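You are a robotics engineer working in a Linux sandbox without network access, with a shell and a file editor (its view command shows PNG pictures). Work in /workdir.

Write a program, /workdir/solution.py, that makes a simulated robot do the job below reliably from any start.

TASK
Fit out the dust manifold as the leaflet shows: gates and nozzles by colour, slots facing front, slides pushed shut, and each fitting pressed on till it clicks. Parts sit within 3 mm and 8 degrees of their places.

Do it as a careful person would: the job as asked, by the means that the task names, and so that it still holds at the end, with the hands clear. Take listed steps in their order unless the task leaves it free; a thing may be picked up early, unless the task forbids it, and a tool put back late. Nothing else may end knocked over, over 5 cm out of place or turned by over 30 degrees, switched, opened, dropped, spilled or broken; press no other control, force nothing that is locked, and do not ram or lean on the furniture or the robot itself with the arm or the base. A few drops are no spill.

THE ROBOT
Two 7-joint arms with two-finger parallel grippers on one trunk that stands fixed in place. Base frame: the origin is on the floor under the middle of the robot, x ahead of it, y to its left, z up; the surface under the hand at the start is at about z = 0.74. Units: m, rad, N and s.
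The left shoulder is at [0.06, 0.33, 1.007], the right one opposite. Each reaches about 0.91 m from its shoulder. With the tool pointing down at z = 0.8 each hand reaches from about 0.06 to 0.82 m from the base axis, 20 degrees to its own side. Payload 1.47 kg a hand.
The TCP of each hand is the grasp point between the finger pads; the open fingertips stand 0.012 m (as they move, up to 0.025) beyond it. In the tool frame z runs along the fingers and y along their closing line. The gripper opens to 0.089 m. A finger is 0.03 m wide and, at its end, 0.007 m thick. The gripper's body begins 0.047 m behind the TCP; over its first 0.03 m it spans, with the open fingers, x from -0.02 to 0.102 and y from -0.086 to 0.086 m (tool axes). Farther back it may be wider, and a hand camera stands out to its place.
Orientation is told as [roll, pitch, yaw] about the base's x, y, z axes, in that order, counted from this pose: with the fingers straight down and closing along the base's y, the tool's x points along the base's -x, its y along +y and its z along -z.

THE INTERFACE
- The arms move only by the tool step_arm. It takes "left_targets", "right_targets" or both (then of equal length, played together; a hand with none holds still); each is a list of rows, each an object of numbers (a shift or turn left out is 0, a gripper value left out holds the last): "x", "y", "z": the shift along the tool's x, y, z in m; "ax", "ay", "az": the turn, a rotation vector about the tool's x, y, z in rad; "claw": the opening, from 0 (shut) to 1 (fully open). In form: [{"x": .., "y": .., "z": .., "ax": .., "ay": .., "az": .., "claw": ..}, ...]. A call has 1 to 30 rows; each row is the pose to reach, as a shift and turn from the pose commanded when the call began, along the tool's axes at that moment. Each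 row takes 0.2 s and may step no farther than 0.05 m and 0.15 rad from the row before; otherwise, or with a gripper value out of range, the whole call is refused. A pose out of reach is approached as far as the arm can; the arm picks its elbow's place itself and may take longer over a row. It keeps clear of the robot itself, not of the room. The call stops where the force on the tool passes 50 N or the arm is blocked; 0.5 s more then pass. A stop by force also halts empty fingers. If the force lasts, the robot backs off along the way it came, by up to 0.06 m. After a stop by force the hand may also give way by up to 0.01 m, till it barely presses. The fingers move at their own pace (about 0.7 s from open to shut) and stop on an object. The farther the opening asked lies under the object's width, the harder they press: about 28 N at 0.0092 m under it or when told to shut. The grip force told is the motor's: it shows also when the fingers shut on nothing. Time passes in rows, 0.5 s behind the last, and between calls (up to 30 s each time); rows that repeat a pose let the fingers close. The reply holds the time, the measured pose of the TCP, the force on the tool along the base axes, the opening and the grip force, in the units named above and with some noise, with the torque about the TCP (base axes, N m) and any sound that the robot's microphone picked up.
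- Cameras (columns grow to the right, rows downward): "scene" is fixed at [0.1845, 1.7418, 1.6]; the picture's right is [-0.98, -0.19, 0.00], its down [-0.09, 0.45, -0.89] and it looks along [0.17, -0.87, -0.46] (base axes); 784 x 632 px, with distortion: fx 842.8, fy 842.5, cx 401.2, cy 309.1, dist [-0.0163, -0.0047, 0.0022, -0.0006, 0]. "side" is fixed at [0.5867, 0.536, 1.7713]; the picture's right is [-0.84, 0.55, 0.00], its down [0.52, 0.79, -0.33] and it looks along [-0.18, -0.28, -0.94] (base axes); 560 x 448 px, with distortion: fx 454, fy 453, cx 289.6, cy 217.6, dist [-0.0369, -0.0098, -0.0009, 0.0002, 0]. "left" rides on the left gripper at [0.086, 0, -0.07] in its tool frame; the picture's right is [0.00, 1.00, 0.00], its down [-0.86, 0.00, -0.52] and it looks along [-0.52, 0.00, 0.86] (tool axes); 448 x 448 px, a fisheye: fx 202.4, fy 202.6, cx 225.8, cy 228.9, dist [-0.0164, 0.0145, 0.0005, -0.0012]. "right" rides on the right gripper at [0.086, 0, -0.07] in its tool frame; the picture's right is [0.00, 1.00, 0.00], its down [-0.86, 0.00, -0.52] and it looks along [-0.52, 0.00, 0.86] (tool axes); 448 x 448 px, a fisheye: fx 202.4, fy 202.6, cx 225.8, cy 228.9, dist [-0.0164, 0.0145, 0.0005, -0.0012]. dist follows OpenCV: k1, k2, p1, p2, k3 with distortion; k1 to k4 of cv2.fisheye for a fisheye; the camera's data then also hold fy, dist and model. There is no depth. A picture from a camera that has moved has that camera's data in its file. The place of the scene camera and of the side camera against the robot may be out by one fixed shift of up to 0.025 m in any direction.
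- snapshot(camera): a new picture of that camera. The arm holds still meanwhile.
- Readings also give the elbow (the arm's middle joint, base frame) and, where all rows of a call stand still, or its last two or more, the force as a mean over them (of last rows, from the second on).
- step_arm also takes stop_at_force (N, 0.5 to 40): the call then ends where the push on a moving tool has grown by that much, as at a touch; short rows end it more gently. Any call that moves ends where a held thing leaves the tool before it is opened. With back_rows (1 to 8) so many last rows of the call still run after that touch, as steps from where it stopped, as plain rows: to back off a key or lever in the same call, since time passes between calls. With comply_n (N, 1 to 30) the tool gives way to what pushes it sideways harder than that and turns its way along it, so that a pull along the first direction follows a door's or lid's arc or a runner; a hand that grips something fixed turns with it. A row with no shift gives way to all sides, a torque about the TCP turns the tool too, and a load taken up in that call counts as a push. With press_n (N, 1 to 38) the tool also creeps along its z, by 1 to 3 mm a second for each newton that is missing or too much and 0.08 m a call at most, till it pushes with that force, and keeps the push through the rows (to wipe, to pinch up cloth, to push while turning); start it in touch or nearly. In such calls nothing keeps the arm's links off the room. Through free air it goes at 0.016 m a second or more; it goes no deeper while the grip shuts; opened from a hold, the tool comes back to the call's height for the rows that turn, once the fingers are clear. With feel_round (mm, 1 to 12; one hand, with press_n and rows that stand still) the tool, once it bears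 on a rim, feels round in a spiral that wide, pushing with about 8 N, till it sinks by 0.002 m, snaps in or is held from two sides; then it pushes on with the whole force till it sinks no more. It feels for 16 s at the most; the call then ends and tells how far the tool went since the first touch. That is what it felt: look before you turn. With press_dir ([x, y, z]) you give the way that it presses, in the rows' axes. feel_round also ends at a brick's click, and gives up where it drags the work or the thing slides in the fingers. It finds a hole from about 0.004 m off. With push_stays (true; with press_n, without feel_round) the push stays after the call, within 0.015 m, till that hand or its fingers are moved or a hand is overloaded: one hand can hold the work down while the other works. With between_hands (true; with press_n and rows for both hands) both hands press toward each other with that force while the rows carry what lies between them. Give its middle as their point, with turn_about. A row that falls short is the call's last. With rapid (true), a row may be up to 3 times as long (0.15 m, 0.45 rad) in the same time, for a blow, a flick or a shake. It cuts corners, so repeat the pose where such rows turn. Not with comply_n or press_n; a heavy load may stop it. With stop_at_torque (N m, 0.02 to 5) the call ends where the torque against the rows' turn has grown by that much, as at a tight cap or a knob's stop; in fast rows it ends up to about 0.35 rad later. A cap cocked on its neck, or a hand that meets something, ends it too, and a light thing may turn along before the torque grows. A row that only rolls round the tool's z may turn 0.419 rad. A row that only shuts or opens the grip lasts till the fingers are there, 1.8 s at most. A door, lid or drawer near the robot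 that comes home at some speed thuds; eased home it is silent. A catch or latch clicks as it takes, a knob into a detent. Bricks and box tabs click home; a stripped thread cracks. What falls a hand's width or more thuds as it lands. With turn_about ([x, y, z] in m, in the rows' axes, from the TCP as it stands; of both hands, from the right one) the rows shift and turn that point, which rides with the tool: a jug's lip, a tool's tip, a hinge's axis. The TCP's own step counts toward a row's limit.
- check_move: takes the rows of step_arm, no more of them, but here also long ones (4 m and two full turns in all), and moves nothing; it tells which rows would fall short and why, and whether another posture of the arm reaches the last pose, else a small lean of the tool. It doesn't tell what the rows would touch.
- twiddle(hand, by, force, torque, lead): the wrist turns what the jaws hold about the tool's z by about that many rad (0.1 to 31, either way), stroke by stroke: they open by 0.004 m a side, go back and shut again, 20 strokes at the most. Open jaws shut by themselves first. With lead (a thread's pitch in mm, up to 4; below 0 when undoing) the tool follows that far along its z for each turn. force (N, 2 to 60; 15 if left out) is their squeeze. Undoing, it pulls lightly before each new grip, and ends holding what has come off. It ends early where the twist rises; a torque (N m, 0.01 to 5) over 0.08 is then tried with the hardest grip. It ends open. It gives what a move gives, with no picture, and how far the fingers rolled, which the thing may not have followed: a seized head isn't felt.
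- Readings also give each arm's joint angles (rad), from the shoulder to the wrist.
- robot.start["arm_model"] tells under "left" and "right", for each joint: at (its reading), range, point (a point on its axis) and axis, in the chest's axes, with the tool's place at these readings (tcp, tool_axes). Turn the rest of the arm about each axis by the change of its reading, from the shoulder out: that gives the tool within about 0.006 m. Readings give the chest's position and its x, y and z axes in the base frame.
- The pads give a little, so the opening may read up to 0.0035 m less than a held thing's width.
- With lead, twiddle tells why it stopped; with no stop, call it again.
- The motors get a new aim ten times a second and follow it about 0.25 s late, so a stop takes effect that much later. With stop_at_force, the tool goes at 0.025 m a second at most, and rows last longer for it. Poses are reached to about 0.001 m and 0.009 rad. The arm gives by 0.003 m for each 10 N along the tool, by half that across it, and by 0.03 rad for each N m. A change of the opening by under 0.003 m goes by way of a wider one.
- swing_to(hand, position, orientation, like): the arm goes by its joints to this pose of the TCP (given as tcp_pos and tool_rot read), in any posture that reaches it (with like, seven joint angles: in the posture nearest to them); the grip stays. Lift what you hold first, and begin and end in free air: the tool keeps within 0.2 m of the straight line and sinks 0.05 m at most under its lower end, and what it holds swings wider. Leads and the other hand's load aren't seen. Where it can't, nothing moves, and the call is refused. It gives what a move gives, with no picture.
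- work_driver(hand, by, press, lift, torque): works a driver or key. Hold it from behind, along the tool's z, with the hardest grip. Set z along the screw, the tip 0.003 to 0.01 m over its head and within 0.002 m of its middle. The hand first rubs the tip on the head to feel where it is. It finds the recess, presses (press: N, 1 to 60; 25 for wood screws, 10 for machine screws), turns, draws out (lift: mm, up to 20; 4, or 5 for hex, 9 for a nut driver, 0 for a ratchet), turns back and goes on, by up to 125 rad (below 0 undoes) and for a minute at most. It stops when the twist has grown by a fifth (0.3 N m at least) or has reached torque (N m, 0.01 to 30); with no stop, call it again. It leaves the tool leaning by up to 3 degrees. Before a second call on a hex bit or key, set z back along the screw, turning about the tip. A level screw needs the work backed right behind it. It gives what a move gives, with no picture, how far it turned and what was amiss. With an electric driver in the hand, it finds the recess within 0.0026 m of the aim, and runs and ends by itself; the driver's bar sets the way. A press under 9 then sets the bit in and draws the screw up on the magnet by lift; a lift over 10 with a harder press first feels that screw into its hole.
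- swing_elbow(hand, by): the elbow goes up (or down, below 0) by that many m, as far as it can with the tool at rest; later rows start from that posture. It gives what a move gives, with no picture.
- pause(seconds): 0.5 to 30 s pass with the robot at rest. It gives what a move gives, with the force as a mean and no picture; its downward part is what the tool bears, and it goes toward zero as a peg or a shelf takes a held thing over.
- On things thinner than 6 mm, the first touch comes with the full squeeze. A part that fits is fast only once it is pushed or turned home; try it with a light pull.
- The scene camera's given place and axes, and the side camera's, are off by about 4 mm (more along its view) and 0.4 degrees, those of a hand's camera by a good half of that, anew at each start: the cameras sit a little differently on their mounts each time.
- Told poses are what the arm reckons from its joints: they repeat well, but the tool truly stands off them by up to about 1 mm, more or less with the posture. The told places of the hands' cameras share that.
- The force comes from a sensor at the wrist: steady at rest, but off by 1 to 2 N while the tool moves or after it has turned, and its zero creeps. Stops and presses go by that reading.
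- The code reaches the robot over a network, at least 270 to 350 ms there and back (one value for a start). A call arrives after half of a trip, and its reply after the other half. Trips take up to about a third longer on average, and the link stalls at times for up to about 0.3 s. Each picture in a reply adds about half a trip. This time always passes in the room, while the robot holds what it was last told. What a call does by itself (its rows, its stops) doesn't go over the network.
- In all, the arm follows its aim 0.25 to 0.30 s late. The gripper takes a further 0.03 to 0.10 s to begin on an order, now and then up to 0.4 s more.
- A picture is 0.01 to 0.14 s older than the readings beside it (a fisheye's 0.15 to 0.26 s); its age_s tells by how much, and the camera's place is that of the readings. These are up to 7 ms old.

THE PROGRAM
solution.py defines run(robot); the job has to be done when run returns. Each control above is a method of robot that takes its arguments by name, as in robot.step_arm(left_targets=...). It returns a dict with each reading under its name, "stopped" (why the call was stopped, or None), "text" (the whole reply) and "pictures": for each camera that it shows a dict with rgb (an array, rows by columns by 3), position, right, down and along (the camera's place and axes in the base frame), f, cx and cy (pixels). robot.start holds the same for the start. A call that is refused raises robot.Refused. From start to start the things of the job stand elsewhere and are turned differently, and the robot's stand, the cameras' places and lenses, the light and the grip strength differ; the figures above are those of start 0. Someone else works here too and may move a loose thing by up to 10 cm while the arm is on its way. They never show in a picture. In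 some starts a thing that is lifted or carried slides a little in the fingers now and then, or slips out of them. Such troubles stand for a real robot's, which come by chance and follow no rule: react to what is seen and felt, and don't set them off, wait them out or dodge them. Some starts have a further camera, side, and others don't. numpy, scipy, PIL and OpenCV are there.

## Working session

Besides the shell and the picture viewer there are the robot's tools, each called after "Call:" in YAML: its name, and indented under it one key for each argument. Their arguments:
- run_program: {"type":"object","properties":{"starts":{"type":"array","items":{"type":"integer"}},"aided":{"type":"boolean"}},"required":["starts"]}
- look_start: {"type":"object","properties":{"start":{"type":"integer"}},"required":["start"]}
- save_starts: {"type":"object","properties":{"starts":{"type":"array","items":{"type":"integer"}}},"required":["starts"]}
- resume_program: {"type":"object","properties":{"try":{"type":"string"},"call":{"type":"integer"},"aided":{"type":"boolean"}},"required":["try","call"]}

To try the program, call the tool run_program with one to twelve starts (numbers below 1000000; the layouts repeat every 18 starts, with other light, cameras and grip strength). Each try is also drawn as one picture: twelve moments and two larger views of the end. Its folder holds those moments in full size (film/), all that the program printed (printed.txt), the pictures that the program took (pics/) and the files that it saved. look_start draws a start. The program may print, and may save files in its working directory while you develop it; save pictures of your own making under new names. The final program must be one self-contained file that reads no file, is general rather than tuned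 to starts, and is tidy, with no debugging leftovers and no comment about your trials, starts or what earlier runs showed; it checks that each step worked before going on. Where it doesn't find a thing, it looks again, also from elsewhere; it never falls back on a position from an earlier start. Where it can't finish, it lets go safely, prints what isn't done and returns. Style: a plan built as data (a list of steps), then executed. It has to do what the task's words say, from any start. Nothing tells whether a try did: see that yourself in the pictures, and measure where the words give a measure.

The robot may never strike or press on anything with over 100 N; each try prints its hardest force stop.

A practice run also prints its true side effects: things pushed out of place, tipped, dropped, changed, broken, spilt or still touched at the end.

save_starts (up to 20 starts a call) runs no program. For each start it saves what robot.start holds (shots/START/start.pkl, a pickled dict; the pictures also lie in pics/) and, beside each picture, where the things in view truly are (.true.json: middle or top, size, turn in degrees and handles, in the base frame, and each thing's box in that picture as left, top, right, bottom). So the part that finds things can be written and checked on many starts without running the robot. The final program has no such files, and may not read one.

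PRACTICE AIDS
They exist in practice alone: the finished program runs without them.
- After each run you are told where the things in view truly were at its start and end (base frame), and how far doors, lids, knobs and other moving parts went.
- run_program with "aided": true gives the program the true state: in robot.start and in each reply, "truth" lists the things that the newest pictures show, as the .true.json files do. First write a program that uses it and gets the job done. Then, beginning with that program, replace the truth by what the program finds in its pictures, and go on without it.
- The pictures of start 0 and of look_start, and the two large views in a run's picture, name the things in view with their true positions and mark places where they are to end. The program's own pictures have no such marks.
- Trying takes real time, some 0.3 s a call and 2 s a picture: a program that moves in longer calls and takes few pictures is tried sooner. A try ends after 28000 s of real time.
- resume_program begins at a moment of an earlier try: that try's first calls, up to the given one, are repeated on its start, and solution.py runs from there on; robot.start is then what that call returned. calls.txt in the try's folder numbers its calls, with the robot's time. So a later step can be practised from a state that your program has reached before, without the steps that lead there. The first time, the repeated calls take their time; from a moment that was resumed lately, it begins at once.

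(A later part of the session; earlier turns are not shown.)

```bash
cd /workdir && cat src/b_mesh.py src/c_shapes.py
```

```text
# ---------------------------------------------------------------- shapes

TABLE, RED, YELLOW, BLUE, GREEN, WHITE, BLACK, WOOD, VAGUE = range(9)
SHADED = 16                  # added to a material for the inside of a bore


class Shape:
    """A mesh of quads, each of one material, made of lofts."""

    def __init__(self, fine=True):
        self.sides, self.pitch = (48, 6.283) if fine else (16, 21)
        self.verts = np.zeros((0, 3))
        self.quads = np.zeros((0, 4), int)
        self.edges = np.zeros((0, 4), int)   # two vertices, two faces
        self.paint = np.zeros(0, int)

    def loft(self, paint, profile, place=np.eye(4)):
        """Adds a solid from rings (z, size[, material from here on]) in mm.

        A size is a radius or the half sides of a rectangle. The profile
        runs upward on the outside and downward in a bore."""
        angles = np.arange(self.sides) * 2 * np.pi / self.sides
        circle = np.c_[np.cos(angles), np.sin(angles)]
        square = np.clip(np.arcsin(circle) * 4 / np.pi, -1, 1)
        rings, paints = [], []
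        for z, size, *change in profile:
            ring = np.c_[(square if np.ndim(size) else circle) * size, np.full(self.sides, z)]
            if rings:
                last = rings[-1]
                n = max(1, int(np.ceil(norm(ring - last, axis=1).max() / self.pitch)))
                rings += [last + (ring - last) * i / n for i in range(1, n)]
                paints += [paint] * n
            rings.append(ring)
            paint = change[0] if change else paint
        v = len(self.verts) + np.arange(len(rings) * self.sides).reshape(-1, self.sides)
        f = len(self.quads) + np.arange(len(paints) * self.sides).reshape(-1, self.sides)
        w = np.roll(v, -1, 1)

        def table(*columns):
            return np.stack(columns, -1).reshape(-1, 4)

        self.verts = np.vstack([self.verts, apply(place, np.vstack(rings) * MM)])
        self.quads = np.vstack([self.quads, table(v[:-1], w[:-1], w[1:], v[1:])])
        self.edges = np.vstack([self.edges, table(v[1:-1], w[1:-1], f[:-1], f[1:]),
                                table(v[:-1], v[1:], f, np.roll(f, 1, 1))])
        self.paint = np.r_[self.paint, np.repeat(paints, self.sides)]
        corners = self.verts[self.quads]
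        self.centres = corners.mean(1)
        self.normals = unit(np.cross(corners[:, 2] - corners[:, 0], corners[:, 3] - corners[:, 1]))
        return self

    def box(self, paint, lo, hi, place=np.eye(4)):
        lo, hi = np.minimum(lo, hi), np.maximum(lo, hi)
        half, mid = (hi - lo)[:2] / 2, (hi + lo) / 2 * (MM, MM, 0)
        return self.loft(paint, [(lo[2], 0), (lo[2], half), (hi[2], half), (hi[2], 0)], place @ pose(mid))

    def cloud(self):
        """Points all over the surface, a few millimetres apart."""
        return self.verts[np.unique(np.round(self.verts / 0.0037), axis=0, return_index=True)[1]]

    def outline(self, eye):
        """Ends of the edges that may bound a material as seen from eye, and their faces."""
        front = ((eye - self.centres) * self.normals).sum(1) > 0
        a, b, f, g = self.edges.T
        keep = (front[f] != front[g]) | (front[f] & (self.paint[f] != self.paint[g]))
        return self.verts[a[keep]], self.verts[b[keep]], np.where(front[f], f, g)[keep]


BENCH = 0.74                 # height of the table
PITCH = 95.3                 # between the ports, mm
PIPE = 42                    # height of the pipe's axis, mm


def manifold_shape():
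    """The pipe lies along y, the red port toward +y; the front is -x."""
    def sleeve(a, b):
        return [(a, 26.5, WHITE), (a + 1.5, 28), (b - 1.5, 28), (b, 26.5, VAGUE)]

    profile = [(-152, 20), (-172, 20, GREEN), (-172, 21), (-170.5, 22.4), (-150, 22.4, VAGUE),
               *sleeve(-150, -139), (-139, 25, GREEN)]
    for y in (-PITCH, 0, PITCH):
        profile += [(y - 33, 25, VAGUE), *sleeve(y - 33, y + 33), (y + 33, 25, GREEN)]
    profile += [(139, 25, VAGUE), *sleeve(139, 150), (150, 22.4, GREEN), (170.5, 22.4), (172, 21),
                (172, 20, VAGUE), (152, 20)]
    shape = Shape().loft(VAGUE, profile, pose(PIPE * MM * Z, -90 * DEG * X))
    for y, colour in ((-PITCH, BLUE), (0, YELLOW), (PITCH, RED)):
        shape.loft(WHITE, [(52, 24.5), (76, 24.5, colour), (76, 25), (88, 25), (88, 24.5, WHITE), (91.3, 24.5),
                           (92, 23.8), (92, 21.4), (91.2, 20.6, WHITE + SHADED), (76, 20.6, VAGUE), (70, 20.6),
                           (70, 0)], pose(y * MM * Y))
    for y in (-47, 47):
        shape.box(VAGUE, (-46, y - 10, 0), (46, y + 10, 28))
    return shape


def leaflet_shape():
    """The sheet leans back from its lower edge, toward +x, on a stand."""
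    shape = Shape()
    for y in range(-210, 210, 105):
        shape.box(WHITE, (0, y, 0), (1, y + 105, 297), rot(27 * DEG * Y))
    return shape.box(VAGUE, (70, -200, 0), (193, 200, 110)).box(VAGUE, (10, -200, 0), (70, 200, 3))


@functools.lru_cache
def rest_shape(fine=True):
    """The rails run along x."""
    shape = Shape(fine).box(WOOD, (-35, -17, 0), (35, 17, 6))
    return shape.box(WOOD, (-35, -30, 0), (35, -17, 12)).box(WOOD, (-35, 17, 0), (35, 30, 12))


# The parts have their origin in the middle. All but the slide go on along their -z.

def gate_shape(colour, fine=True):
    """The slot is in the face toward -x."""
    plate = (29, 28)
    return Shape(fine).loft(colour + SHADED, [
        (-25, 17.3), (-25, 18.7), (-23.5, 20), (-7, 20), (-7, plate), (7, plate, colour), (7, 20), (23.5, 20),
        (25, 18.7), (25, 17.3, colour + SHADED), (15, 17.3, VAGUE), (-25, 17.3)])


def slide_shape(fine=True):
    """The tab is at -x and points up."""
    return Shape(fine).box(BLACK, (-29.5, -22, -11), (-23.5, 22, 11)).box(WHITE, (-23.5, -22, -11), (29.5, 22, -9))


def nozzle_shape(colour, neck, top, fine=True):
    return Shape(fine).loft(colour, [
        (-top, 20.5), (-top, 24), (18.5 - top, 24), (31 - top, neck), (top - 3, neck), (top, neck - 1.4),
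        (top, neck - 3.4, colour + SHADED), (top - 10, neck - 3.4, VAGUE), (-top, 20.5)])


def cap_shape(fine=True):
    return Shape(fine).loft(VAGUE, [(9, 0), (9, 22.8), (-4, 22.8, WHITE + SHADED), (-14, 22.8, WHITE), (-14, 27),
                                    (11.5, 27), (13.7, 24), (13.7, 0)])


def cuff_shape(fine=True):
    return Shape(fine).loft(BLACK, [(-26, 23.5), (-26, 25.7), (-25, 26.7), (25, 27), (26, 26), (26, 20, VAGUE),
                                    (-4, 20), (-4, 23.5), (-26, 23.5)])


def fingertip(gap):
    """How far the fingers reach beyond the TCP, in mm: they swing on links."""
    return np.sqrt(55 ** 2 - (gap * 500 - 9) ** 2) - 31.3


def hand_shape(gap, paint=VAGUE, margin=1.0):
    """The hand as its own camera sees it."""
    g, tip, m = gap * 500, fingertip(gap) + margin, margin
    shape = Shape()
    for k in (-1, 1):
        shape.box(paint, (-14.15 - m, k * (g + 0.05), tip - 30), (14.15 + m, k * (g + 1.6), tip - 0.2))
        shape.box(paint, (-15.5 - m, k * (g + 1.6), tip - 30), (15.5 + m, k * (g + 7.7 + m), tip))
    shape.sides = 16
    for k in (-1, 1):
        shape.box(VAGUE, (-16, k * g, tip - 45), (16, k * (g + 12), tip - 30))
        shape.box(VAGUE, (-11, k * (g + 7), tip - 45), (11, k * (g + 13), tip - 7))
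        shape.box(VAGUE, (-19, k * (g + 2), -75), (19, k * (g + 38), tip - 36))
    return shape.box(VAGUE, (-38, -55, -110), (38, 55, -58))


@functools.lru_cache(64)
def hand_boxes(gap):
    """Corners of the boxes that the hand fills: fingers, knuckles, body, wrist and camera."""
    g, tip = gap * 500, fingertip(gap) + 1.5
    finger = np.array([[(-15.5, g, tip - 40), (15.5, g + 7.7, tip)], [(-11, g, tip - 40), (11, g + 13, tip - 8)],
                       [(-17, g, -60), (17, g + 24, tip - 37)], [(-18, g, -90), (18, g + 42, tip - 48)]])
    rest = [[(-20, -45, -80), (20, 45, -47)], [(-40, -54, -160), (40, 54, -60)], [(-60, -60, -300), (60, 60, -150)],
            [(60, -24, -100), (104, 24, -48)], [(30, -12, -160), (90, 12, -80)]]
    return np.sort(np.concatenate([finger, finger * (1, -1, 1), rest]), axis=1) * MM
```

```bash
cd /workdir && cat src/d_view.py
```

```text
# ---------------------------------------------------------------- pictures

# Typical colours of the materials, as log ratios to the table's.
TINTS = np.zeros((2 * SHADED, 3))
TINTS[:VAGUE] = np.log(np.array([
    (140, 105, 85), (165, 42, 36), (195, 150, 25), (42, 72, 145), (52, 128, 102),
    (205, 198, 195), (44, 41, 40), (200, 175, 152)]) / (140, 105, 85))
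TINTS[SHADED:] = TINTS[:SHADED] - 0.6
# Two axes of hue and a subdued one of brightness, so that shadows count for little.
FEATURES = np.array([(1, -1, 0), (0.5, 0.5, -1), (0.1, 0.1, 0.1)]).T
# How well a pixel's label (column) bears out a material (row).
ALIKE = np.eye(2 * SHADED, VAGUE + 1, dtype=np.float32)
ALIKE[WHITE, WOOD] = ALIKE[WOOD, WHITE] = 0.8
ALIKE[WHITE, BLACK] = ALIKE[BLACK, WHITE] = ALIKE[BLACK, WOOD] = ALIKE[WOOD, BLACK] = 0.4
ALIKE[VAGUE:] = 0.85
FIELD = 1.04                 # usable angle off a hand camera's axis


class View:
    """A hand camera's picture, with the camera's pose T and the hand in it."""

    def __init__(self, picture, T, hand):
        self.picture, self.rgb, self.T, self.hand = picture, picture["rgb"].astype(np.float32), T, hand
        self.focal = np.array([picture["f"], picture["fy"]])
        self.centre = np.array([picture["cx"], picture["cy"]])
        self.dist = np.r_[np.asarray(picture["dist"])[::-1], 1]
        self.pixels = np.dstack(np.indices(self.rgb.shape[:2])[::-1])

    @property
    def eye(self):
        return self.T[:3, 3]

    def project(self, points):
        q = (points - self.eye) @ self.T[:3, :3]
        r = np.hypot(q[..., 0], q[..., 1]) + 1e-12
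        angle = np.minimum(np.arctan2(r, q[..., 2]), 1.6)
        return q[..., :2] * (angle * np.polyval(self.dist, angle ** 2) / r)[..., None] * self.focal + self.centre

    def rays(self, pixels):
        q = (pixels - self.centre) / self.focal
        angles = np.linspace(0, 1.6, 400)
        angle = np.interp(norm(q, axis=-1, keepdims=True), angles * np.polyval(self.dist, angles ** 2), angles)
        return np.concatenate([unit(q) * np.sin(angle), np.cos(angle)], -1) @ self.T[:3, :3].T

    def on_level(self, pixels, z):
        rays = self.rays(pixels)
        return self.eye + rays * (z - self.eye[2]) / np.minimum(rays[..., 2:], -1e-3)

    def shows(self, pixels):
        return norm((pixels - self.centre) / self.focal, axis=-1) < FIELD

    def free(self):
        """The pixels that the hand does not cover."""
        hand = Drawing(self, []).covers(self.hand, self.pixels)
        hand |= np.maximum.accumulate(hand & (self.pixels[..., 1] > self.centre[1] + 0.4 * self.focal[1]))
        return self.shows(self.pixels) & (cv2.dilate(np.uint8(hand), disc(3)) == 0)

    def labels(self):
        """The material of each pixel, judged against the colour of the table around it."""
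        seen = np.log(cv2.GaussianBlur(self.rgb, (0, 0), 0.7) + 2) @ FEATURES
        brown = (self.shows(self.pixels) & (self.rays(self.pixels)[..., 2] < -0.55)
                 & (abs(seen[..., :2] - (0.33, 0.45)) < (0.2, 0.33)).all(2) & (self.rgb.max(2) > 45))
        if brown.sum() < 500:
            return np.full(brown.shape, VAGUE)
        seen -= np.median(seen[brown], 0)
        bare = (norm(seen[..., :2], axis=2) < 0.08) * 1.0
        red, yellow, light = np.moveaxis(seen, 2, 0)
        light = light - cv2.blur(light * bare, (81, 81)) / (cv2.blur(bare, (81, 81)) + 0.02)
        grey = -red - yellow
        rules = {RED: red > 0.33, YELLOW: yellow > 0.35, BLUE: yellow < np.minimum(1.15 * red, -0.56),
                 GREEN: red < -0.42, BLACK: light < np.minimum(grey - 0.36, 0), WHITE: grey > 0.4, WOOD: grey > 0.14}
        return np.select(list(rules.values()), list(rules), TABLE)


def lookup(image, pixels):
    u, v = np.moveaxis(np.round(pixels).astype(int), -1, 0)
    return image[v.clip(0, image.shape[0] - 1), u.clip(0, image.shape[1] - 1)]


def fill(image, corners, depth, values):
    """Paints quads from the farthest to the nearest."""
    order = np.argsort(-depth)
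    for quad, value in zip(np.round(corners[order] * 16).astype(np.int32), values[order].tolist()):
        cv2.fillConvexPoly(image, quad, value, cv2.LINE_8, 4)
    return image


class Drawing:
    """What a view should show of some bodies and of the hand, all over or just around those in focus."""

    def __init__(self, view, bodies, focus=()):
        self.bodies = list(dict.fromkeys([*bodies, view.hand]))
        faces = [body.faces(view) for body in self.bodies]
        corners, depth, paint = map(np.concatenate, zip(*faces))
        owner = np.repeat(np.arange(len(faces)), [len(f[0]) for f in faces])
        self.paint, self.owner, self.depth = np.r_[paint, TABLE], np.r_[owner, -1], np.r_[depth, 9.0]
        wanted = np.arange(len(depth))
        if focus:
            box = np.concatenate([body.faces(view)[0][:, 0] for body in focus])
            wanted = wanted[((corners[:, 0] > box.min(0, initial=1e4) - 40)
                             & (corners[:, 0] < box.max(0, initial=-1e4) + 40)).all(1)]
        self.image = fill(np.full(np.multiply(view.rgb.shape[:2], 2), -1, np.int32),
                          2 * corners[wanted], depth[wanted], wanted)

    def face(self, pixels):
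        return lookup(self.image, 2 * pixels)

    def covers(self, body, pixels):
        return self.owner[self.face(pixels)] == self.bodies.index(body)


class Body:
    def __init__(self, shape, T=np.eye(4)):
        self.shape, self.T = shape, T
        self.drawn = None, None

    @property
    def place(self):
        return self.T[:3, 3]

    @property
    def found(self):
        return self.place[2] > BENCH / 2

    def faces(self, view):
        """Corner pixels, distance and material of the quads that face the camera."""
        key = self.T.tobytes() + view.T.tobytes()
        if key != self.drawn[0]:
            shape = self.shape
            to_eye = apply(inv(self.T), view.eye) - shape.centres
            pixels = view.project(apply(self.T, shape.verts))
            near = norm((pixels - view.centre) / view.focal, axis=1) < FIELD + 0.25
            keep = near[shape.quads].all(1) & ((to_eye * shape.normals).sum(1) > 0)
            self.drawn = key, (pixels[shape.quads[keep]], norm(to_eye[keep], axis=1), shape.paint[keep])
        return self.drawn[1]


class Outline:
    """Points of a body where a view should show one material meeting another."""

    def __init__(self, view, body, drawing):
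        self.view, self.body = view, body
        eye = apply(inv(body.T), view.eye)
        a, b, face = body.shape.outline(eye)
        a, b, face = np.r_[a, b], np.r_[b, a], np.r_[face, face]
        self.points = 0.75 * a + 0.25 * b
        self.along = unit(b - a)
        out = np.cross(self.along, self.points - eye)
        self.along *= np.sign(((self.points - body.shape.centres[face]) * out).sum(1))[:, None]
        at, _, normal = self.in_picture()
        probes = at + normal * np.array([-2.2, -0.9, 0.9, 2.2])[:, None, None]
        seen, own = drawing.paint[drawing.face(probes)], body.shape.paint[face]
        ahead = norm(self.points - eye, axis=1) - drawing.depth[drawing.face(probes[1:3])].min(0)
        keep = (view.shows(at) & drawing.covers(body, probes[1]) & (ahead < 0.012)
                & (seen[0] == own) & (seen[1] == own) & (seen[2] != own) & (seen[3] == seen[2])
                & (own != VAGUE) & (seen[2] != VAGUE))
        length = norm(view.project(apply(body.T, a)) - view.project(apply(body.T, b)), axis=1) / 2
        self.points, self.along, self.length = self.points[keep], self.along[keep], length[keep].clip(0, 4)
        self.step = ((TINTS[seen[2]] - TINTS[own]) @ FEATURES)[keep]

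    def pixels(self, points):
        return self.view.project(apply(self.body.T, points))

    def in_picture(self):
        """Pixels, tangents and outward normals."""
        at = self.pixels(self.points)
        tangent = unit(self.pixels(self.points + 1e-4 * self.along) - at)
        return at, tangent, tangent[:, ::-1] * (1, -1)

    def match(self, radius):
        """How far out along its normal each edge is found, and how clearly (0 to 1)."""
        at, tangent, normal = self.in_picture()
        s = np.arange(-radius - 3, radius + 3.1, 0.5)
        grid = (at[:, None, None] + normal[:, None, None] * s[:, None, None]
                + tangent[:, None, None] * np.array([-1.2, 0, 1.2])[:, None])
        grid = grid.reshape(len(at), -1, 2).astype(np.float32)
        cut = cv2.remap(self.view.rgb, grid, None, cv2.INTER_CUBIC).reshape(len(at), len(s), 3, 3).mean(2).clip(0)

        def slope(values):
            return 2 * gaussian_filter1d(values, 1.6, axis=1, order=1, mode="nearest")

        change = slope(cut) / (gaussian_filter1d(cut, 6, axis=1, mode="nearest") + 6)
        fit = (change @ FEATURES * self.step[:, None]).sum(2) / (self.step ** 2).sum(1)[:, None]
        peak = (fit > np.roll(fit, 1, 1)) & (fit >= np.roll(fit, -1, 1)) & (abs(s) <= radius + 1)
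        score = peak * np.minimum(fit, 0.25) * np.exp(-0.5 * (s / (radius + 1)) ** 2)
        i, j = np.arange(len(at)), score.argmax(1)
        clear = np.clip((fit[i, j] - 0.03) / 0.08, 0, 1) * (score[i, j] > 0)
        # Blur mixes light linearly, so the exact place comes from linear colours.
        steep = slope((cut / 255) ** 2.2)
        steep = (steep * unit(steep[i, j])[:, None]).sum(2)
        j = np.where(abs(s - s[j, None]) <= 2, steep, -1).argmax(1).clip(1, len(s) - 2)
        a, b, c = steep[i, j - 1], steep[i, j], steep[i, j + 1]
        offset = s[j] + np.clip(0.25 * (a - c) / np.minimum(a - 2 * b + c, -1e-9), -0.5, 0.5)
        return offset, clear * (b >= a) * (b >= c)



def adjust(sights, count, arrange, others=(), radii=(6, 3, 2)):
    """Finds the numbers for which outlines lie on the edges in the pictures.

    sights holds pairs of a view and the bodies in it. arrange sets the poses
    from count numbers, each likely within 1 of 0. Returns the share of the
    outlines that lies on edges."""
    x, quality = np.zeros(count), 0
    for radius in radii:
        outlines = []
        for view, bodies in sights:
            drawing = Drawing(view, [*bodies, *others], bodies)
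            outlines += [o for o in (Outline(view, body, drawing) for body in bodies) if len(o.points) > 2]
        if not outlines:
            return 0
        at, _, normal, offset, clear, length, share = map(np.concatenate, zip(*(
            (*o.in_picture(), *o.match(radius), o.length, o.length / (o.length.sum() + 150)) for o in outlines)))
        J = np.zeros((count, len(at)))
        for row, nudge in zip(J, 1e-3 * np.eye(count)):
            arrange(x + nudge)
            row[:] = ((np.vstack([o.pixels(o.points) for o in outlines]) - at) * normal).sum(1) / 1e-3
        # Errors along an outline go together: a long one counts for little more than a short one.
        weight = 200 * clear * share / (1 + (3 * offset / radius) ** 2)
        x = x + np.linalg.solve(np.eye(count) + J * weight @ J.T, J @ (weight * offset) - x)
        arrange(x)
        quality = np.average(clear / (1 + offset ** 2), weights=length)
    return quality


def refine(views, group, freedom, others=(), radii=(6, 3, 2)):
    """Fits bodies as one to the views. Each row of freedom is a likely shift and turn of the first body."""
    start = group[0].T
    places = [inv(start) @ body.T for body in group]

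    def arrange(x):
        for body, place in zip(group, places):
            body.T = moved(start, *(x @ freedom).reshape(2, 3)) @ place

    return adjust([(view, group) for view in views], len(freedom), arrange, others, radii)


def play(shift, turn, frame=np.eye(4)):
    """A freedom for refine: so many mm and degrees along and about a frame's axes."""
    return np.diag(np.r_[np.multiply(shift, MM), np.multiply(turn, DEG)]) @ np.kron(np.eye(2), frame[:3, :3].T)


def agreement(view, bodies, others):
    """How well the colours bear out the bodies where they are, and what share of them is in sight."""
    points = np.vstack([view.project(apply(body.T, body.shape.cloud)) for body in bodies])
    lo, hi = (points.min(0) - 10).clip(0).astype(int), (points.max(0) + 10).clip(0).astype(int)
    window = np.s_[lo[1]:hi[1], lo[0]:hi[0]]
    if not view.shows(points).any():
        return 0, 0
    drawing, pixels, labels = Drawing(view, [*bodies, *others], bodies), view.pixels[window], view.labels[window]
    face, shown = drawing.face(pixels), view.shows(pixels)
    paint, own = drawing.paint[face], np.isin(drawing.owner[face], range(len(bodies))).astype(np.uint8)
    inside = (cv2.erode(own, disc(1)) > 0) & shown
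    around = (cv2.dilate(own, disc(9)) > cv2.dilate(own, disc(2))) & shown & (paint == TABLE)
    spill = np.isin(labels[around], paint[inside]).sum()
    seen = view.shows(points) & np.isin(drawing.owner[drawing.face(points)], range(-1, len(bodies)))
    return ALIKE[paint[inside], labels[inside]].sum() / (inside.sum() + spill + 1), seen.mean()


def disc(radius):
    return cv2.getStructuringElement(cv2.MORPH_ELLIPSE, (2 * radius + 1,) * 2)
```

```bash
cd /workdir && cat src/e1_parts.py src/e2_world.py
```

```text
# ---------------------------------------------------------------- parts

def clearance(points, T, boxes):
    """The distance from boxes in the frame T to the nearest of the points, 0.03 at most."""
    lo, hi = boxes[:, :1], boxes[:, 1:]
    points = (points - T[:3, 3]) @ T[:3, :3]
    points = points[((points > lo.min(0) - 0.03) & (points < hi.max(0) + 0.03)).all(1)]
    gaps = np.maximum(np.maximum(lo - points, points - hi), 0)
    return np.sqrt(np.einsum("ijk,ijk->ij", gaps, gaps).min(initial=0.03 ** 2))


def headroom(poses, boxes):
    """The height of the boxes' lowest corner over the table, for each pose."""
    up = poses[..., None, 2, :3]
    return np.minimum(up * boxes[:, 0], up * boxes[:, 1]).sum(-1).min(-1) + poses[..., 2, 3] - BENCH


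class Part(Body):
    """A loose part, with what is known of it."""

    lies = [0 * Y]               # turns (degrees) in which it can lie, the usual one first
    spins = np.array([rot(k * 15 * DEG * Z) for k in range(24)])     # turns that make no difference
    twins = [np.eye(4)]          # turns that keep its outline but not its use
    flips = [np.eye(4)]          # turns that keep its whole look but not its use
    tips = (0, -22, 22)          # degrees off a lie from which it settles into that lie
    leeway = 2.5 * MM            # how far the fingers' gap may be off its width
    holds = []                   # closing axis, width (mm), point between the pads (mm), and a cost
    way = -Z                     # along which it goes on
    depth = 18 * MM              # how far it goes on
    sway = 25 * DEG              # how far it may turn in the fingers and still be fitted
    short = 0                    # how far before its seat the fingers let go
    standoff = (-0.05, 0, 0.033)     # from its seat to where the camera sees both it and the seat
    rest = None                  # the cradle that it may lie on

    def __init__(self, name, make, base, seat):
        super().__init__(make(), seat)
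        self.name, self.sketch, self.base, self.seat = name, make(fine=False), base, seat
        self.colours = [c for c in np.unique(self.shape.paint) if c < VAGUE]
        self.known = self.fitted = self.cradled = self.handled = self.fell = False
        self.range = np.inf      # from how near it was last measured
        self.votes = np.zeros(len(self.twins))
        self.width = 0           # between the fingers

    @property
    def goal(self):
        return self.base.T @ self.seat

    @property
    def release(self):
        return self.goal @ pose(-self.short * self.way)

    def lying(self, lie):
        """Its pose on the table in one of its lies."""
        T = rot(lie * DEG)
        return moved(T, (BENCH - apply(T, self.shape.verts)[:, 2].min()) * Z)

    def grasps(self):
        """Tool poses in the part's frame, their widths and their costs."""
        found = []
        for (axis, width, point, cost), side, tilt, across, inset in itertools.product(
                self.holds, (1, -1), range(0, 360, 10), (0, -9, 9), (12, 8, 5)):
            G = (pose(np.multiply(point, MM), tilt * DEG * axis) @ rot((heading(side * axis) - 90 * DEG) * Z)
                 @ DOWN @ pose((across * MM, 0, (inset - fingertip(width * MM)) * MM)))
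            if clearance(self.shape.cloud[::2], G, hand_boxes((width + 8) * MM)) > 3 * MM:
                found.append((G, width * MM, cost + self.blind(G) + abs(across) / 30 + (12 - inset) ** 2 / 100))
        return [np.array(column) for column in zip(*found)]

    def blind(self, G):
        """The cost of a grasp from which the hand's camera cannot guide the part."""
        return 0

    def clarity(self, eye):
        """From 0 to 1: how well the mark that tells it from its twins shows from eye (its frame, mm)."""
        return 0

    def mark(self, eye, brightness):
        """Above 0 where the mark is there, below 0 where it is not."""
        return 0

    def vote(self, view, others):
        """Weighs the twins by a view, and turns to the likeliest."""
        drawing = Drawing(view, [self, *others], [self])

        def brightness(points):
            """Mean log brightness along each row of points, as far as they are in sight."""
            pixels = view.project(apply(T, points * MM))
            seen = (view.shows(pixels) & drawing.covers(self, pixels)).mean(0) > 0.7
            value = np.log(cv2.remap(view.rgb.sum(2), pixels.astype(np.float32), None, cv2.INTER_LINEAR) + 6)
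            return value[:, seen].mean(1) if seen.mean() > 0.5 else np.full(len(points), np.nan)

        for k, twin in enumerate(self.twins):
            T = self.T @ twin
            eye = apply(inv(T), view.eye) / MM
            if self.clarity(eye) > 0:
                self.votes[k] += self.clarity(eye) * np.clip(np.nan_to_num(self.mark(eye, brightness)), -1, 1)
        best = self.votes.argmax()
        self.T, self.votes = self.T @ self.twins[best], np.roll(self.votes, -best)

    @property
    def sure(self):
        """Whether its mark has been seen, and in one place only."""
        return len(self.twins) == 1 or self.votes[0] > max(0.25, self.votes[1:].max() + 0.7)


class Gate(Part):
    lies = [0 * Y, 66 * Y, 90 * Y]
    spins = np.array([np.eye(4)])
    twins = [rot(k * 90 * DEG * Z) for k in range(4)]
    flips = [np.eye(4), rot(np.pi * X)]
    leeway = 1.2 * MM
    holds = [(Y, 56, (0, 0, 0), 0), (X, 58, (0, 0, 0), 0.3)]

    def __init__(self, name, colour, manifold, y):
        super().__init__(name, functools.partial(gate_shape, colour), manifold, pose((0, y * MM, 99 * MM)))

    def clarity(self, eye):
        eye = eye + 29 * X
        slot_in_pixels = -808 * eye[0] / norm(eye[::2]) / norm(eye)
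        return np.clip((slot_in_pixels - 1.5) / 0.6, 0, 1)

    def mark(self, eye, brightness):
        """The slot is a narrow dark line across the face."""
        row = brightness(grid(-29, np.linspace(-18, 18, 19), np.linspace(-7, 7, 29)[:, None] * np.sign(eye[2])))
        foot, below, line, above = (row[i:i + 6] for i in (1, 6, 12, 19))
        return ((np.minimum(below, above) - line - np.maximum(foot - below, 0)).max() - 0.08) / 0.06


class Slide(Part):
    lies = [0 * Y, -90 * Y, -159 * Y, 90 * X, -90 * X]
    spins = np.array([np.eye(4)])
    holds = [(Y, 44, (-27.5, 0, 1.5), 0), (X, 6, (-26.5, 0, 6), 3),
             (X, 6, (-26.5, 14, 5), 3), (X, 6, (-26.5, -14, 5), 3), (Y, 44, (15, 0, -10), 3)]
    way, depth, sway, short, standoff = X, 53 * MM, 6 * DEG, 19 * MM, (-0.085, 0, 0.035)

    def __init__(self, name, gate):
        super().__init__(name, slide_shape, gate, pose((-5.5 * MM, 0, 9.5 * MM)))

    def blind(self, G):
        return 2.5 * (G[0, 0] > 0.01)


class Nozzle(Part):
    def __init__(self, name, colour, gate, neck, height):
        top = height / 2
        super().__init__(name, functools.partial(nozzle_shape, colour, neck, top), gate, pose((7 + top) * MM * Z))
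        self.lies = [0 * Y, (90 + np.arctan2(24 - neck, height - 21.5) / DEG) * Y, 180 * Y]
        self.holds = [(Y, 48, (0, 0, 14 - top), 0), (Y, 2 * neck, (0, 0, top - 8), 1.2)]


class EndPiece(Part):
    lies = [90 * Y, 0 * Y]
    twins = [np.eye(4), rot(np.pi * X)]
    tips = (0,)
    depth = 22 * MM

    def __init__(self, name, make, manifold, y):
        seat = pose((0, y * MM, PIPE * MM), np.sign(y) * 90 * DEG * Z) @ rot(90 * DEG * Y)
        super().__init__(name, make, manifold, seat)
        self.standoff = (0, np.sign(y) * 0.015, 0.072)
        self.rest = Body(rest_shape())

    @staticmethod
    def rest_under(T):
        return pose((*T[:2, 3], BENCH), heading(T[:3, 2]) * Z)


class Cap(EndPiece):
    holds = [(Y, 54, (0, 0, 6), 0), (Y, 54, (0, 0, -4), 0.3)]

    def clarity(self, eye):
        return np.clip((abs(unit(eye)[2]) - 0.15) / 0.15, 0, 1)

    def mark(self, eye, brightness):
        """The mouth is much darker than the side; the closed end is not."""
        end, row, angles = np.sign(eye[2]), np.linspace(-10, 10, 7), heading(eye) + np.linspace(-0.7, 0.7, 7)
        side = brightness(grid(26 * np.cos(angles), 26 * np.sin(angles), row[:, None]))
        return end * (0.85 - side.mean() + brightness(grid(row, row[:, None], 14 * end)).mean()) / 0.4


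class Cuff(EndPiece):
    holds = [(Y, 54, (0, 0, 3), 0), (Y, 54, (0, 0, -12), 0.3), (Y, 54, (0, 0, 12), 0.3)]

    def clarity(self, eye):
        return np.clip((0.55 - abs(unit(eye)[2] - 0.15)) / 0.3, 0, 1) * (norm(eye) < 260)

    def mark(self, eye, brightness):
        """A dark seam runs round it where the socket ends, short of the middle."""
        angles = heading(eye) + np.linspace(-0.7, 0.7, 31)
        row = brightness(grid(25.5 * np.cos(angles), 25.5 * np.sin(angles), np.linspace(-14, 14, 57)[:, None]))
        dip = gaussian_filter1d(row, 5, mode="nearest") - row
        return (dip[18:25].max() - dip[32:39].max()) / 0.05


def make_parts(manifold):
    parts = [Cap("end cap", cap_shape, manifold, 164.3), Cuff("hose cuff", cuff_shape, manifold, -176)]
    for name, colour, y, neck, height in (("red", RED, PITCH, 14, 58), ("yellow", YELLOW, 0, 17, 54),
                                          ("blue", BLUE, -PITCH, 19, 50)):
        gate = Gate(f"{name} gate", colour, manifold, y)
        parts += [gate, Slide(f"{name} gate's slide", gate), Nozzle(f"{name} nozzle", colour, gate, neck, height)]
    return {part.name: part for part in parts}


# ---------------------------------------------------------------- the bench as it is known

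CRADLE = 6 * MM              # how much higher an end piece lies on its rest
ON_TABLE = play((5, 5, 0), (0, 0, 10))


def sweep(views, probes, lo, hi):
    """The pose on the table (x, y and yaw from lo to hi) that best puts points on their materials."""
    random = np.random.default_rng(0)
    tries = random.uniform(lo, hi, (12000, 3))
    for spread in (0.02, 0.01, 0.005, 0.002, 0):
        turns = Rotation.from_rotvec(tries[:, 2:] * Z).as_matrix()
        score = 0
        for material, points in probes:
            points = points @ turns.transpose(0, 2, 1) + (tries * (1, 1, 0) + BENCH * Z)[:, None]
            hits, count = 0, 0.4 * points.shape[1]
            for view in views:
                pixels = view.project(points)
                free = lookup(view.free, pixels)
                hits, count = hits + (free & (lookup(view.labels, pixels) == material)).sum(1), count + free.sum(1)
            score = score + hits / count / len(probes)
        best = tries[np.argsort(-score)[:30]]
        tries = np.repeat(best, 50, 0) + random.normal(size=(1500, 3)) * (spread, spread, 4 * spread)
    return pose((*best[0, :2], BENCH), best[0, 2] * Z), score.max()


class World:
    def __init__(self):
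        self.manifold, self.leaflet = Body(manifold_shape()), Body(leaflet_shape())
        self.parts = make_parts(self.manifold)
        self.surveyed = None         # the manifold's pose by all survey pictures
        self.places = []             # where parts have been seen to lie
        self.looks = []              # where the middles of past pictures met the table

    def bodies(self, but=(), missing=False):
        """All that has been found; on request also missing parts, where they last were."""
        parts = self.parts.values()
        bodies = [self.manifold, self.leaflet, *(p for p in parts if p.known or (missing and not p.handled)),
                  *(p.rest for p in parts if p.rest)]
        return [body for body in bodies if body not in but and body.found]

    def obstacles(self, but=()):
        return np.vstack([np.zeros((0, 3)), *(apply(b.T, b.shape.cloud) for b in self.bodies(but, missing=True))])

    def neighbours(self, part):
        """The part itself, then the loose parts close to it."""
        near = {other: norm(other.place - part.place) for other in self.parts.values() if other.known and not other.fitted}
        return sorted((other for other in near if near[other] < 0.1), key=near.get)

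    def unseen(self, point):
        return min([0.25, *(norm(point - look) for look in self.looks)])

    def free_places(self, part):
        """Two places on the table with room to put a part down."""
        places = np.array([(a + b) / 2 for a, b in itertools.combinations_with_replacement(self.places, 2)])
        room = cKDTree(self.obstacles([part])[:, :2]).query(places)[0]
        away = 0.15 * norm(places - np.mean(self.places, 0), axis=1) + 0.05 * norm(places - part.place[:2], axis=1)
        places = places[np.argsort(away - np.minimum(room, 0.1))]
        return [places[0], *places[norm(places - places[0], axis=1) > 0.12][:1]]

    # ---- fixed things

    def find_manifold(self, views):
        shape = self.manifold.shape
        top = (shape.normals[:, 2] > 0.6) & (shape.centres[:, 2] > PIPE * MM)
        green, white = (shape.centres[top & (shape.paint == c)] for c in (GREEN, WHITE))
        probes = [(GREEN, green[::7]), (GREEN, green[3::7]), (WHITE, white[::23]),
                  (TABLE, grid(-0.06, np.linspace(-0.17, 0.17, 8), 0))]
        body = Body(shape, sweep(views, probes, (0.3, -0.5, -0.6), (0.95, 0.5, 0.6))[0])
        quality = refine(views, [body], play((8, 8, 0), (0, 0, 4)), radii=(6, 4, 3, 2))
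        log("manifold", body.place * 1e3, heading(body.T[:, 0]) / DEG, quality)
        if quality > 0.42:
            self.surveyed = self.manifold.T = body.T

    def find_leaflet(self, views):
        y, up = np.linspace(-0.2, 0.2, 11), np.array([0.008, 0.05, 0.1])[:, None]
        sheet = grid(0.51 * up, y, up).reshape(-1, 3)
        beside = grid(0.51 * up, np.array([-0.24, -0.22, 0.22, 0.24]), up).reshape(-1, 3)
        x, middle = self.manifold.place[:2]
        T, score = sweep(views, [(WHITE, sheet), (TABLE, np.r_[beside, grid(-0.008, y, 0)])],
                         (x + 0.03, middle - 0.35, -0.5), (x + 0.3, middle + 0.35, 0.5))
        if score > 0.4:
            self.leaflet.T = T
            refine(views, [self.leaflet], play((15, 15, 0), (0, 0, 5)), [self.manifold], (8, 5, 3))
        log("leaflet", apply(self.leaflet.T, 0.0965 * X) * 1e3, heading(self.leaflet.T[:, 0]) / DEG, score)

    def sight_manifold(self, view):
        """Shifts the manifold, with all that is on it, to where this view has it: arms err a little."""
        group = [self.manifold, *(part for part in self.parts.values() if part.fitted)]
        back = self.surveyed @ inv(self.manifold.T)
        for body in group:
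            body.T = back @ body.T
        refine([view], group, play((0.8, 0.8, 0.4), (0.05, 0.05, 0.15)), self.bodies(group), (4, 2, 2))
        log(" manifold off", between(self.surveyed, self.manifold.T)[0] * 1e3)

    # ---- loose parts

    def observe(self, view, focus=None):
        """Checks the loose parts against a view, and looks in it for those that are missing."""
        self.looks.append(view.on_level(view.centre, BENCH)[:2])
        loose = [part for part in self.parts.values() if not part.fitted]
        for part in loose:
            if part.known:
                self.track(view, part, part is focus)
        missing = [part for part in loose if not part.known]
        while missing:
            finds = sorted(((*self.spot(view, part), part) for part in missing), key=lambda find: -find[0])
            missing, claimed = [], []
            for score, T, cradled, part in finds:
                if score < 0.68:
                    break
                if any(norm(T[:3, 3] - place) < 0.04 for place in claimed):
                    missing.append(part)
                    continue
                log("found", part.name, score, T[:3, 3] * 1e3, T[2, :3], cradled)
                claimed.append(T[:3, 3])
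                self.accept(view, part, T, cradled)
                if not part.handled:
                    self.places.append(part.place[:2])

    def accept(self, view, part, T, cradled):
        T = min((T @ flip @ twin for flip in part.flips for twin in part.twins),
                key=lambda option: norm(between(part.T, option)[1]))
        shift, turn = between(part.T, T)
        if norm(shift) > 0.008 or norm(turn) > 0.25:
            part.votes[:] = 0
        part.T, part.known, part.cradled, part.range = T, True, cradled, norm(T[:3, 3] - view.eye)
        if cradled:
            part.rest.T = part.rest_under(T)
        part.vote(view, self.bodies([part]))

    def judge(self, view, part, T, freedom, cradled=False, radii=(6, 4, 2, 2)):
        """Fits a part to a view from the pose T on; returns how well it then fits, and the pose."""
        group = [Body(part.shape, T)] + ([Body(part.rest.shape, part.rest_under(T))] if cradled else [])
        others = self.bodies([part, part.rest] if cradled else [part])
        quality = refine([view], group, freedom, others, radii)
        return (quality + agreement(view, group, others)[0]) / 2, group[0].T

    def track(self, view, part, closely):
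        sight = part.place - view.eye
        if norm(sight) > 0.45 or unit(sight)[2] > -0.5:
            return
        group = [part, part.rest] if part.cradled else [part]
        score, seen = agreement(view, group, self.bodies(group))
        if seen < (0.2 if closely else 0.8):
            return
        unsure = not part.sure and norm(sight) < 0.3
        if score < 0.5:
            part.known = False
        elif closely or unsure or norm(sight) < 0.8 * part.range:
            score, T = self.judge(view, part, part.T, ON_TABLE, part.cradled, (5, 3, 2))
            if closely:
                log(" see", part.name, score, between(part.T, T)[0] * 1e3, between(part.T, T)[1][2] / DEG)
            part.known = score > 0.72
            if part.known:
                self.accept(view, part, T, part.cradled)
        if not part.known:
            log("lost", part.name, score)

    def spot(self, view, part):
        """The score and pose of the part's best match, and whether it then lies on its rest."""
        guesses = self.guesses(view, part)
        if part.found and agreement(view, [part], self.bodies([part]))[0] > 0.5:
            guesses.append((part.T, part.cradled))
        finds = [(0, part.T, False)]
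        for T, cradled in guesses:
            score, T = self.judge(view, part, T, ON_TABLE, cradled)
            usual = cradled if part.rest else T[2, 2] > 0.99
            finds.append((score - (0 if usual else 0.03 if part.handled else 0.1), T, cradled))
        return max(finds, key=lambda find: find[0])

    def guesses(self, view, part):
        """The few poses in which the part's silhouette best covers a patch of its colours."""
        colours = part.colours + [WOOD] * (WHITE in part.colours or bool(part.rest))
        drawing = Drawing(view, self.bodies([part, part.rest]))
        face = drawing.face(view.pixels)
        paint, taken = drawing.paint[face], (drawing.owner[face] >= 0) | ~view.free
        hidden = ~view.free | (drawing.covers(self.leaflet, view.pixels) if self.leaflet.found else False)
        explained = cv2.dilate(np.uint8(taken & (ALIKE[paint, view.labels] > 0.3)), disc(2)) > 0
        labels = np.where(hidden | explained, TABLE, view.labels)
        patches = np.uint8(np.isin(labels, colours))
        open_ground = np.float32(~(taken | explained) | (patches > 0))
        _, _, stats, middles = cv2.connectedComponentsWithStats(cv2.morphologyEx(patches, cv2.MORPH_OPEN, disc(2)))
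        found = []
        for (left, top, width, height, area), middle in zip(stats[1:], middles[1:]):
            sight = view.on_level(middle, BENCH + 0.02) - view.eye
            scale = view.focal[0] / norm(sight)
            if norm(sight) > 0.5 or unit(sight)[2] > -0.55 or not 6e-4 < area / scale ** 2 < 14e-3:
                continue
            half = int(0.06 * scale)
            window = grid(np.arange(left - half, left + width + half),
                          np.arange(top - half, top + height + half)[:, None], 0)[..., :2]
            seen, ground, patch = (lookup(image, window) for image in (labels, open_ground, np.float32(patches)))
            for T, cradled in self.lying_poses(part):
                T = moved(T, view.on_level(middle, T[2, 3]) - T[:3, 3])
                template = self.silhouette(view, part, T, cradled, half)
                mask = np.float32(template > 0)
                hits = sum(cv2.matchTemplate(ALIKE[c][seen] * ground, np.float32(template == c), cv2.TM_CCORR)
                           for c in np.unique(template)[1:])
                size = (cv2.matchTemplate(0.5 + 0.5 * ground, mask, cv2.TM_CCORR)
                        + cv2.matchTemplate(patch, cv2.dilate(mask, disc(half // 5)) - mask, cv2.TM_CCORR))
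                _, score, _, (u, v) = cv2.minMaxLoc(hits / size)
                place = view.on_level(np.array([left + u, top + v]), T[2, 3])
                found.append((score, moved(T, place - T[:3, 3]), cradled))
        found.sort(key=lambda guess: -guess[0])
        chosen = []
        for score, T, cradled in found:
            if score > max(0.6, found[0][0] - 0.12) and len(chosen) < 5 and not any(
                    cradled == c and norm(T - other) < 0.6 and norm((T - other)[:, 3]) < 0.02 for other, c in chosen):
                chosen.append((T, cradled))
        return chosen

    @staticmethod
    def lying_poses(part):
        for lie in part.lies:
            T = part.lying(lie)
            upright = abs(T[2, 2]) > 0.99
            period = 15 if upright and len(part.spins) > 1 else 360 // len(part.twins) if lie is part.lies[0] else 360
            for yaw in range(0, period, 15):
                yield moved(T, turn=yaw * DEG * Z), False
                if part.rest and not upright:
                    yield moved(T, CRADLE * Z, yaw * DEG * Z), True

    @staticmethod
    def silhouette(view, part, T, cradled, half):
        bodies = [Body(part.sketch, T)]
        if cradled:
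            bodies.append(Body(rest_shape(fine=False), part.rest_under(T)))
        corners, depth, paint = map(np.concatenate, zip(*(body.faces(view) for body in bodies)))
        return fill(np.zeros((2 * half + 1,) * 2, np.uint8), corners - view.project(T[:3, 3]) + half,
                    depth, paint.clip(0, VAGUE))
```

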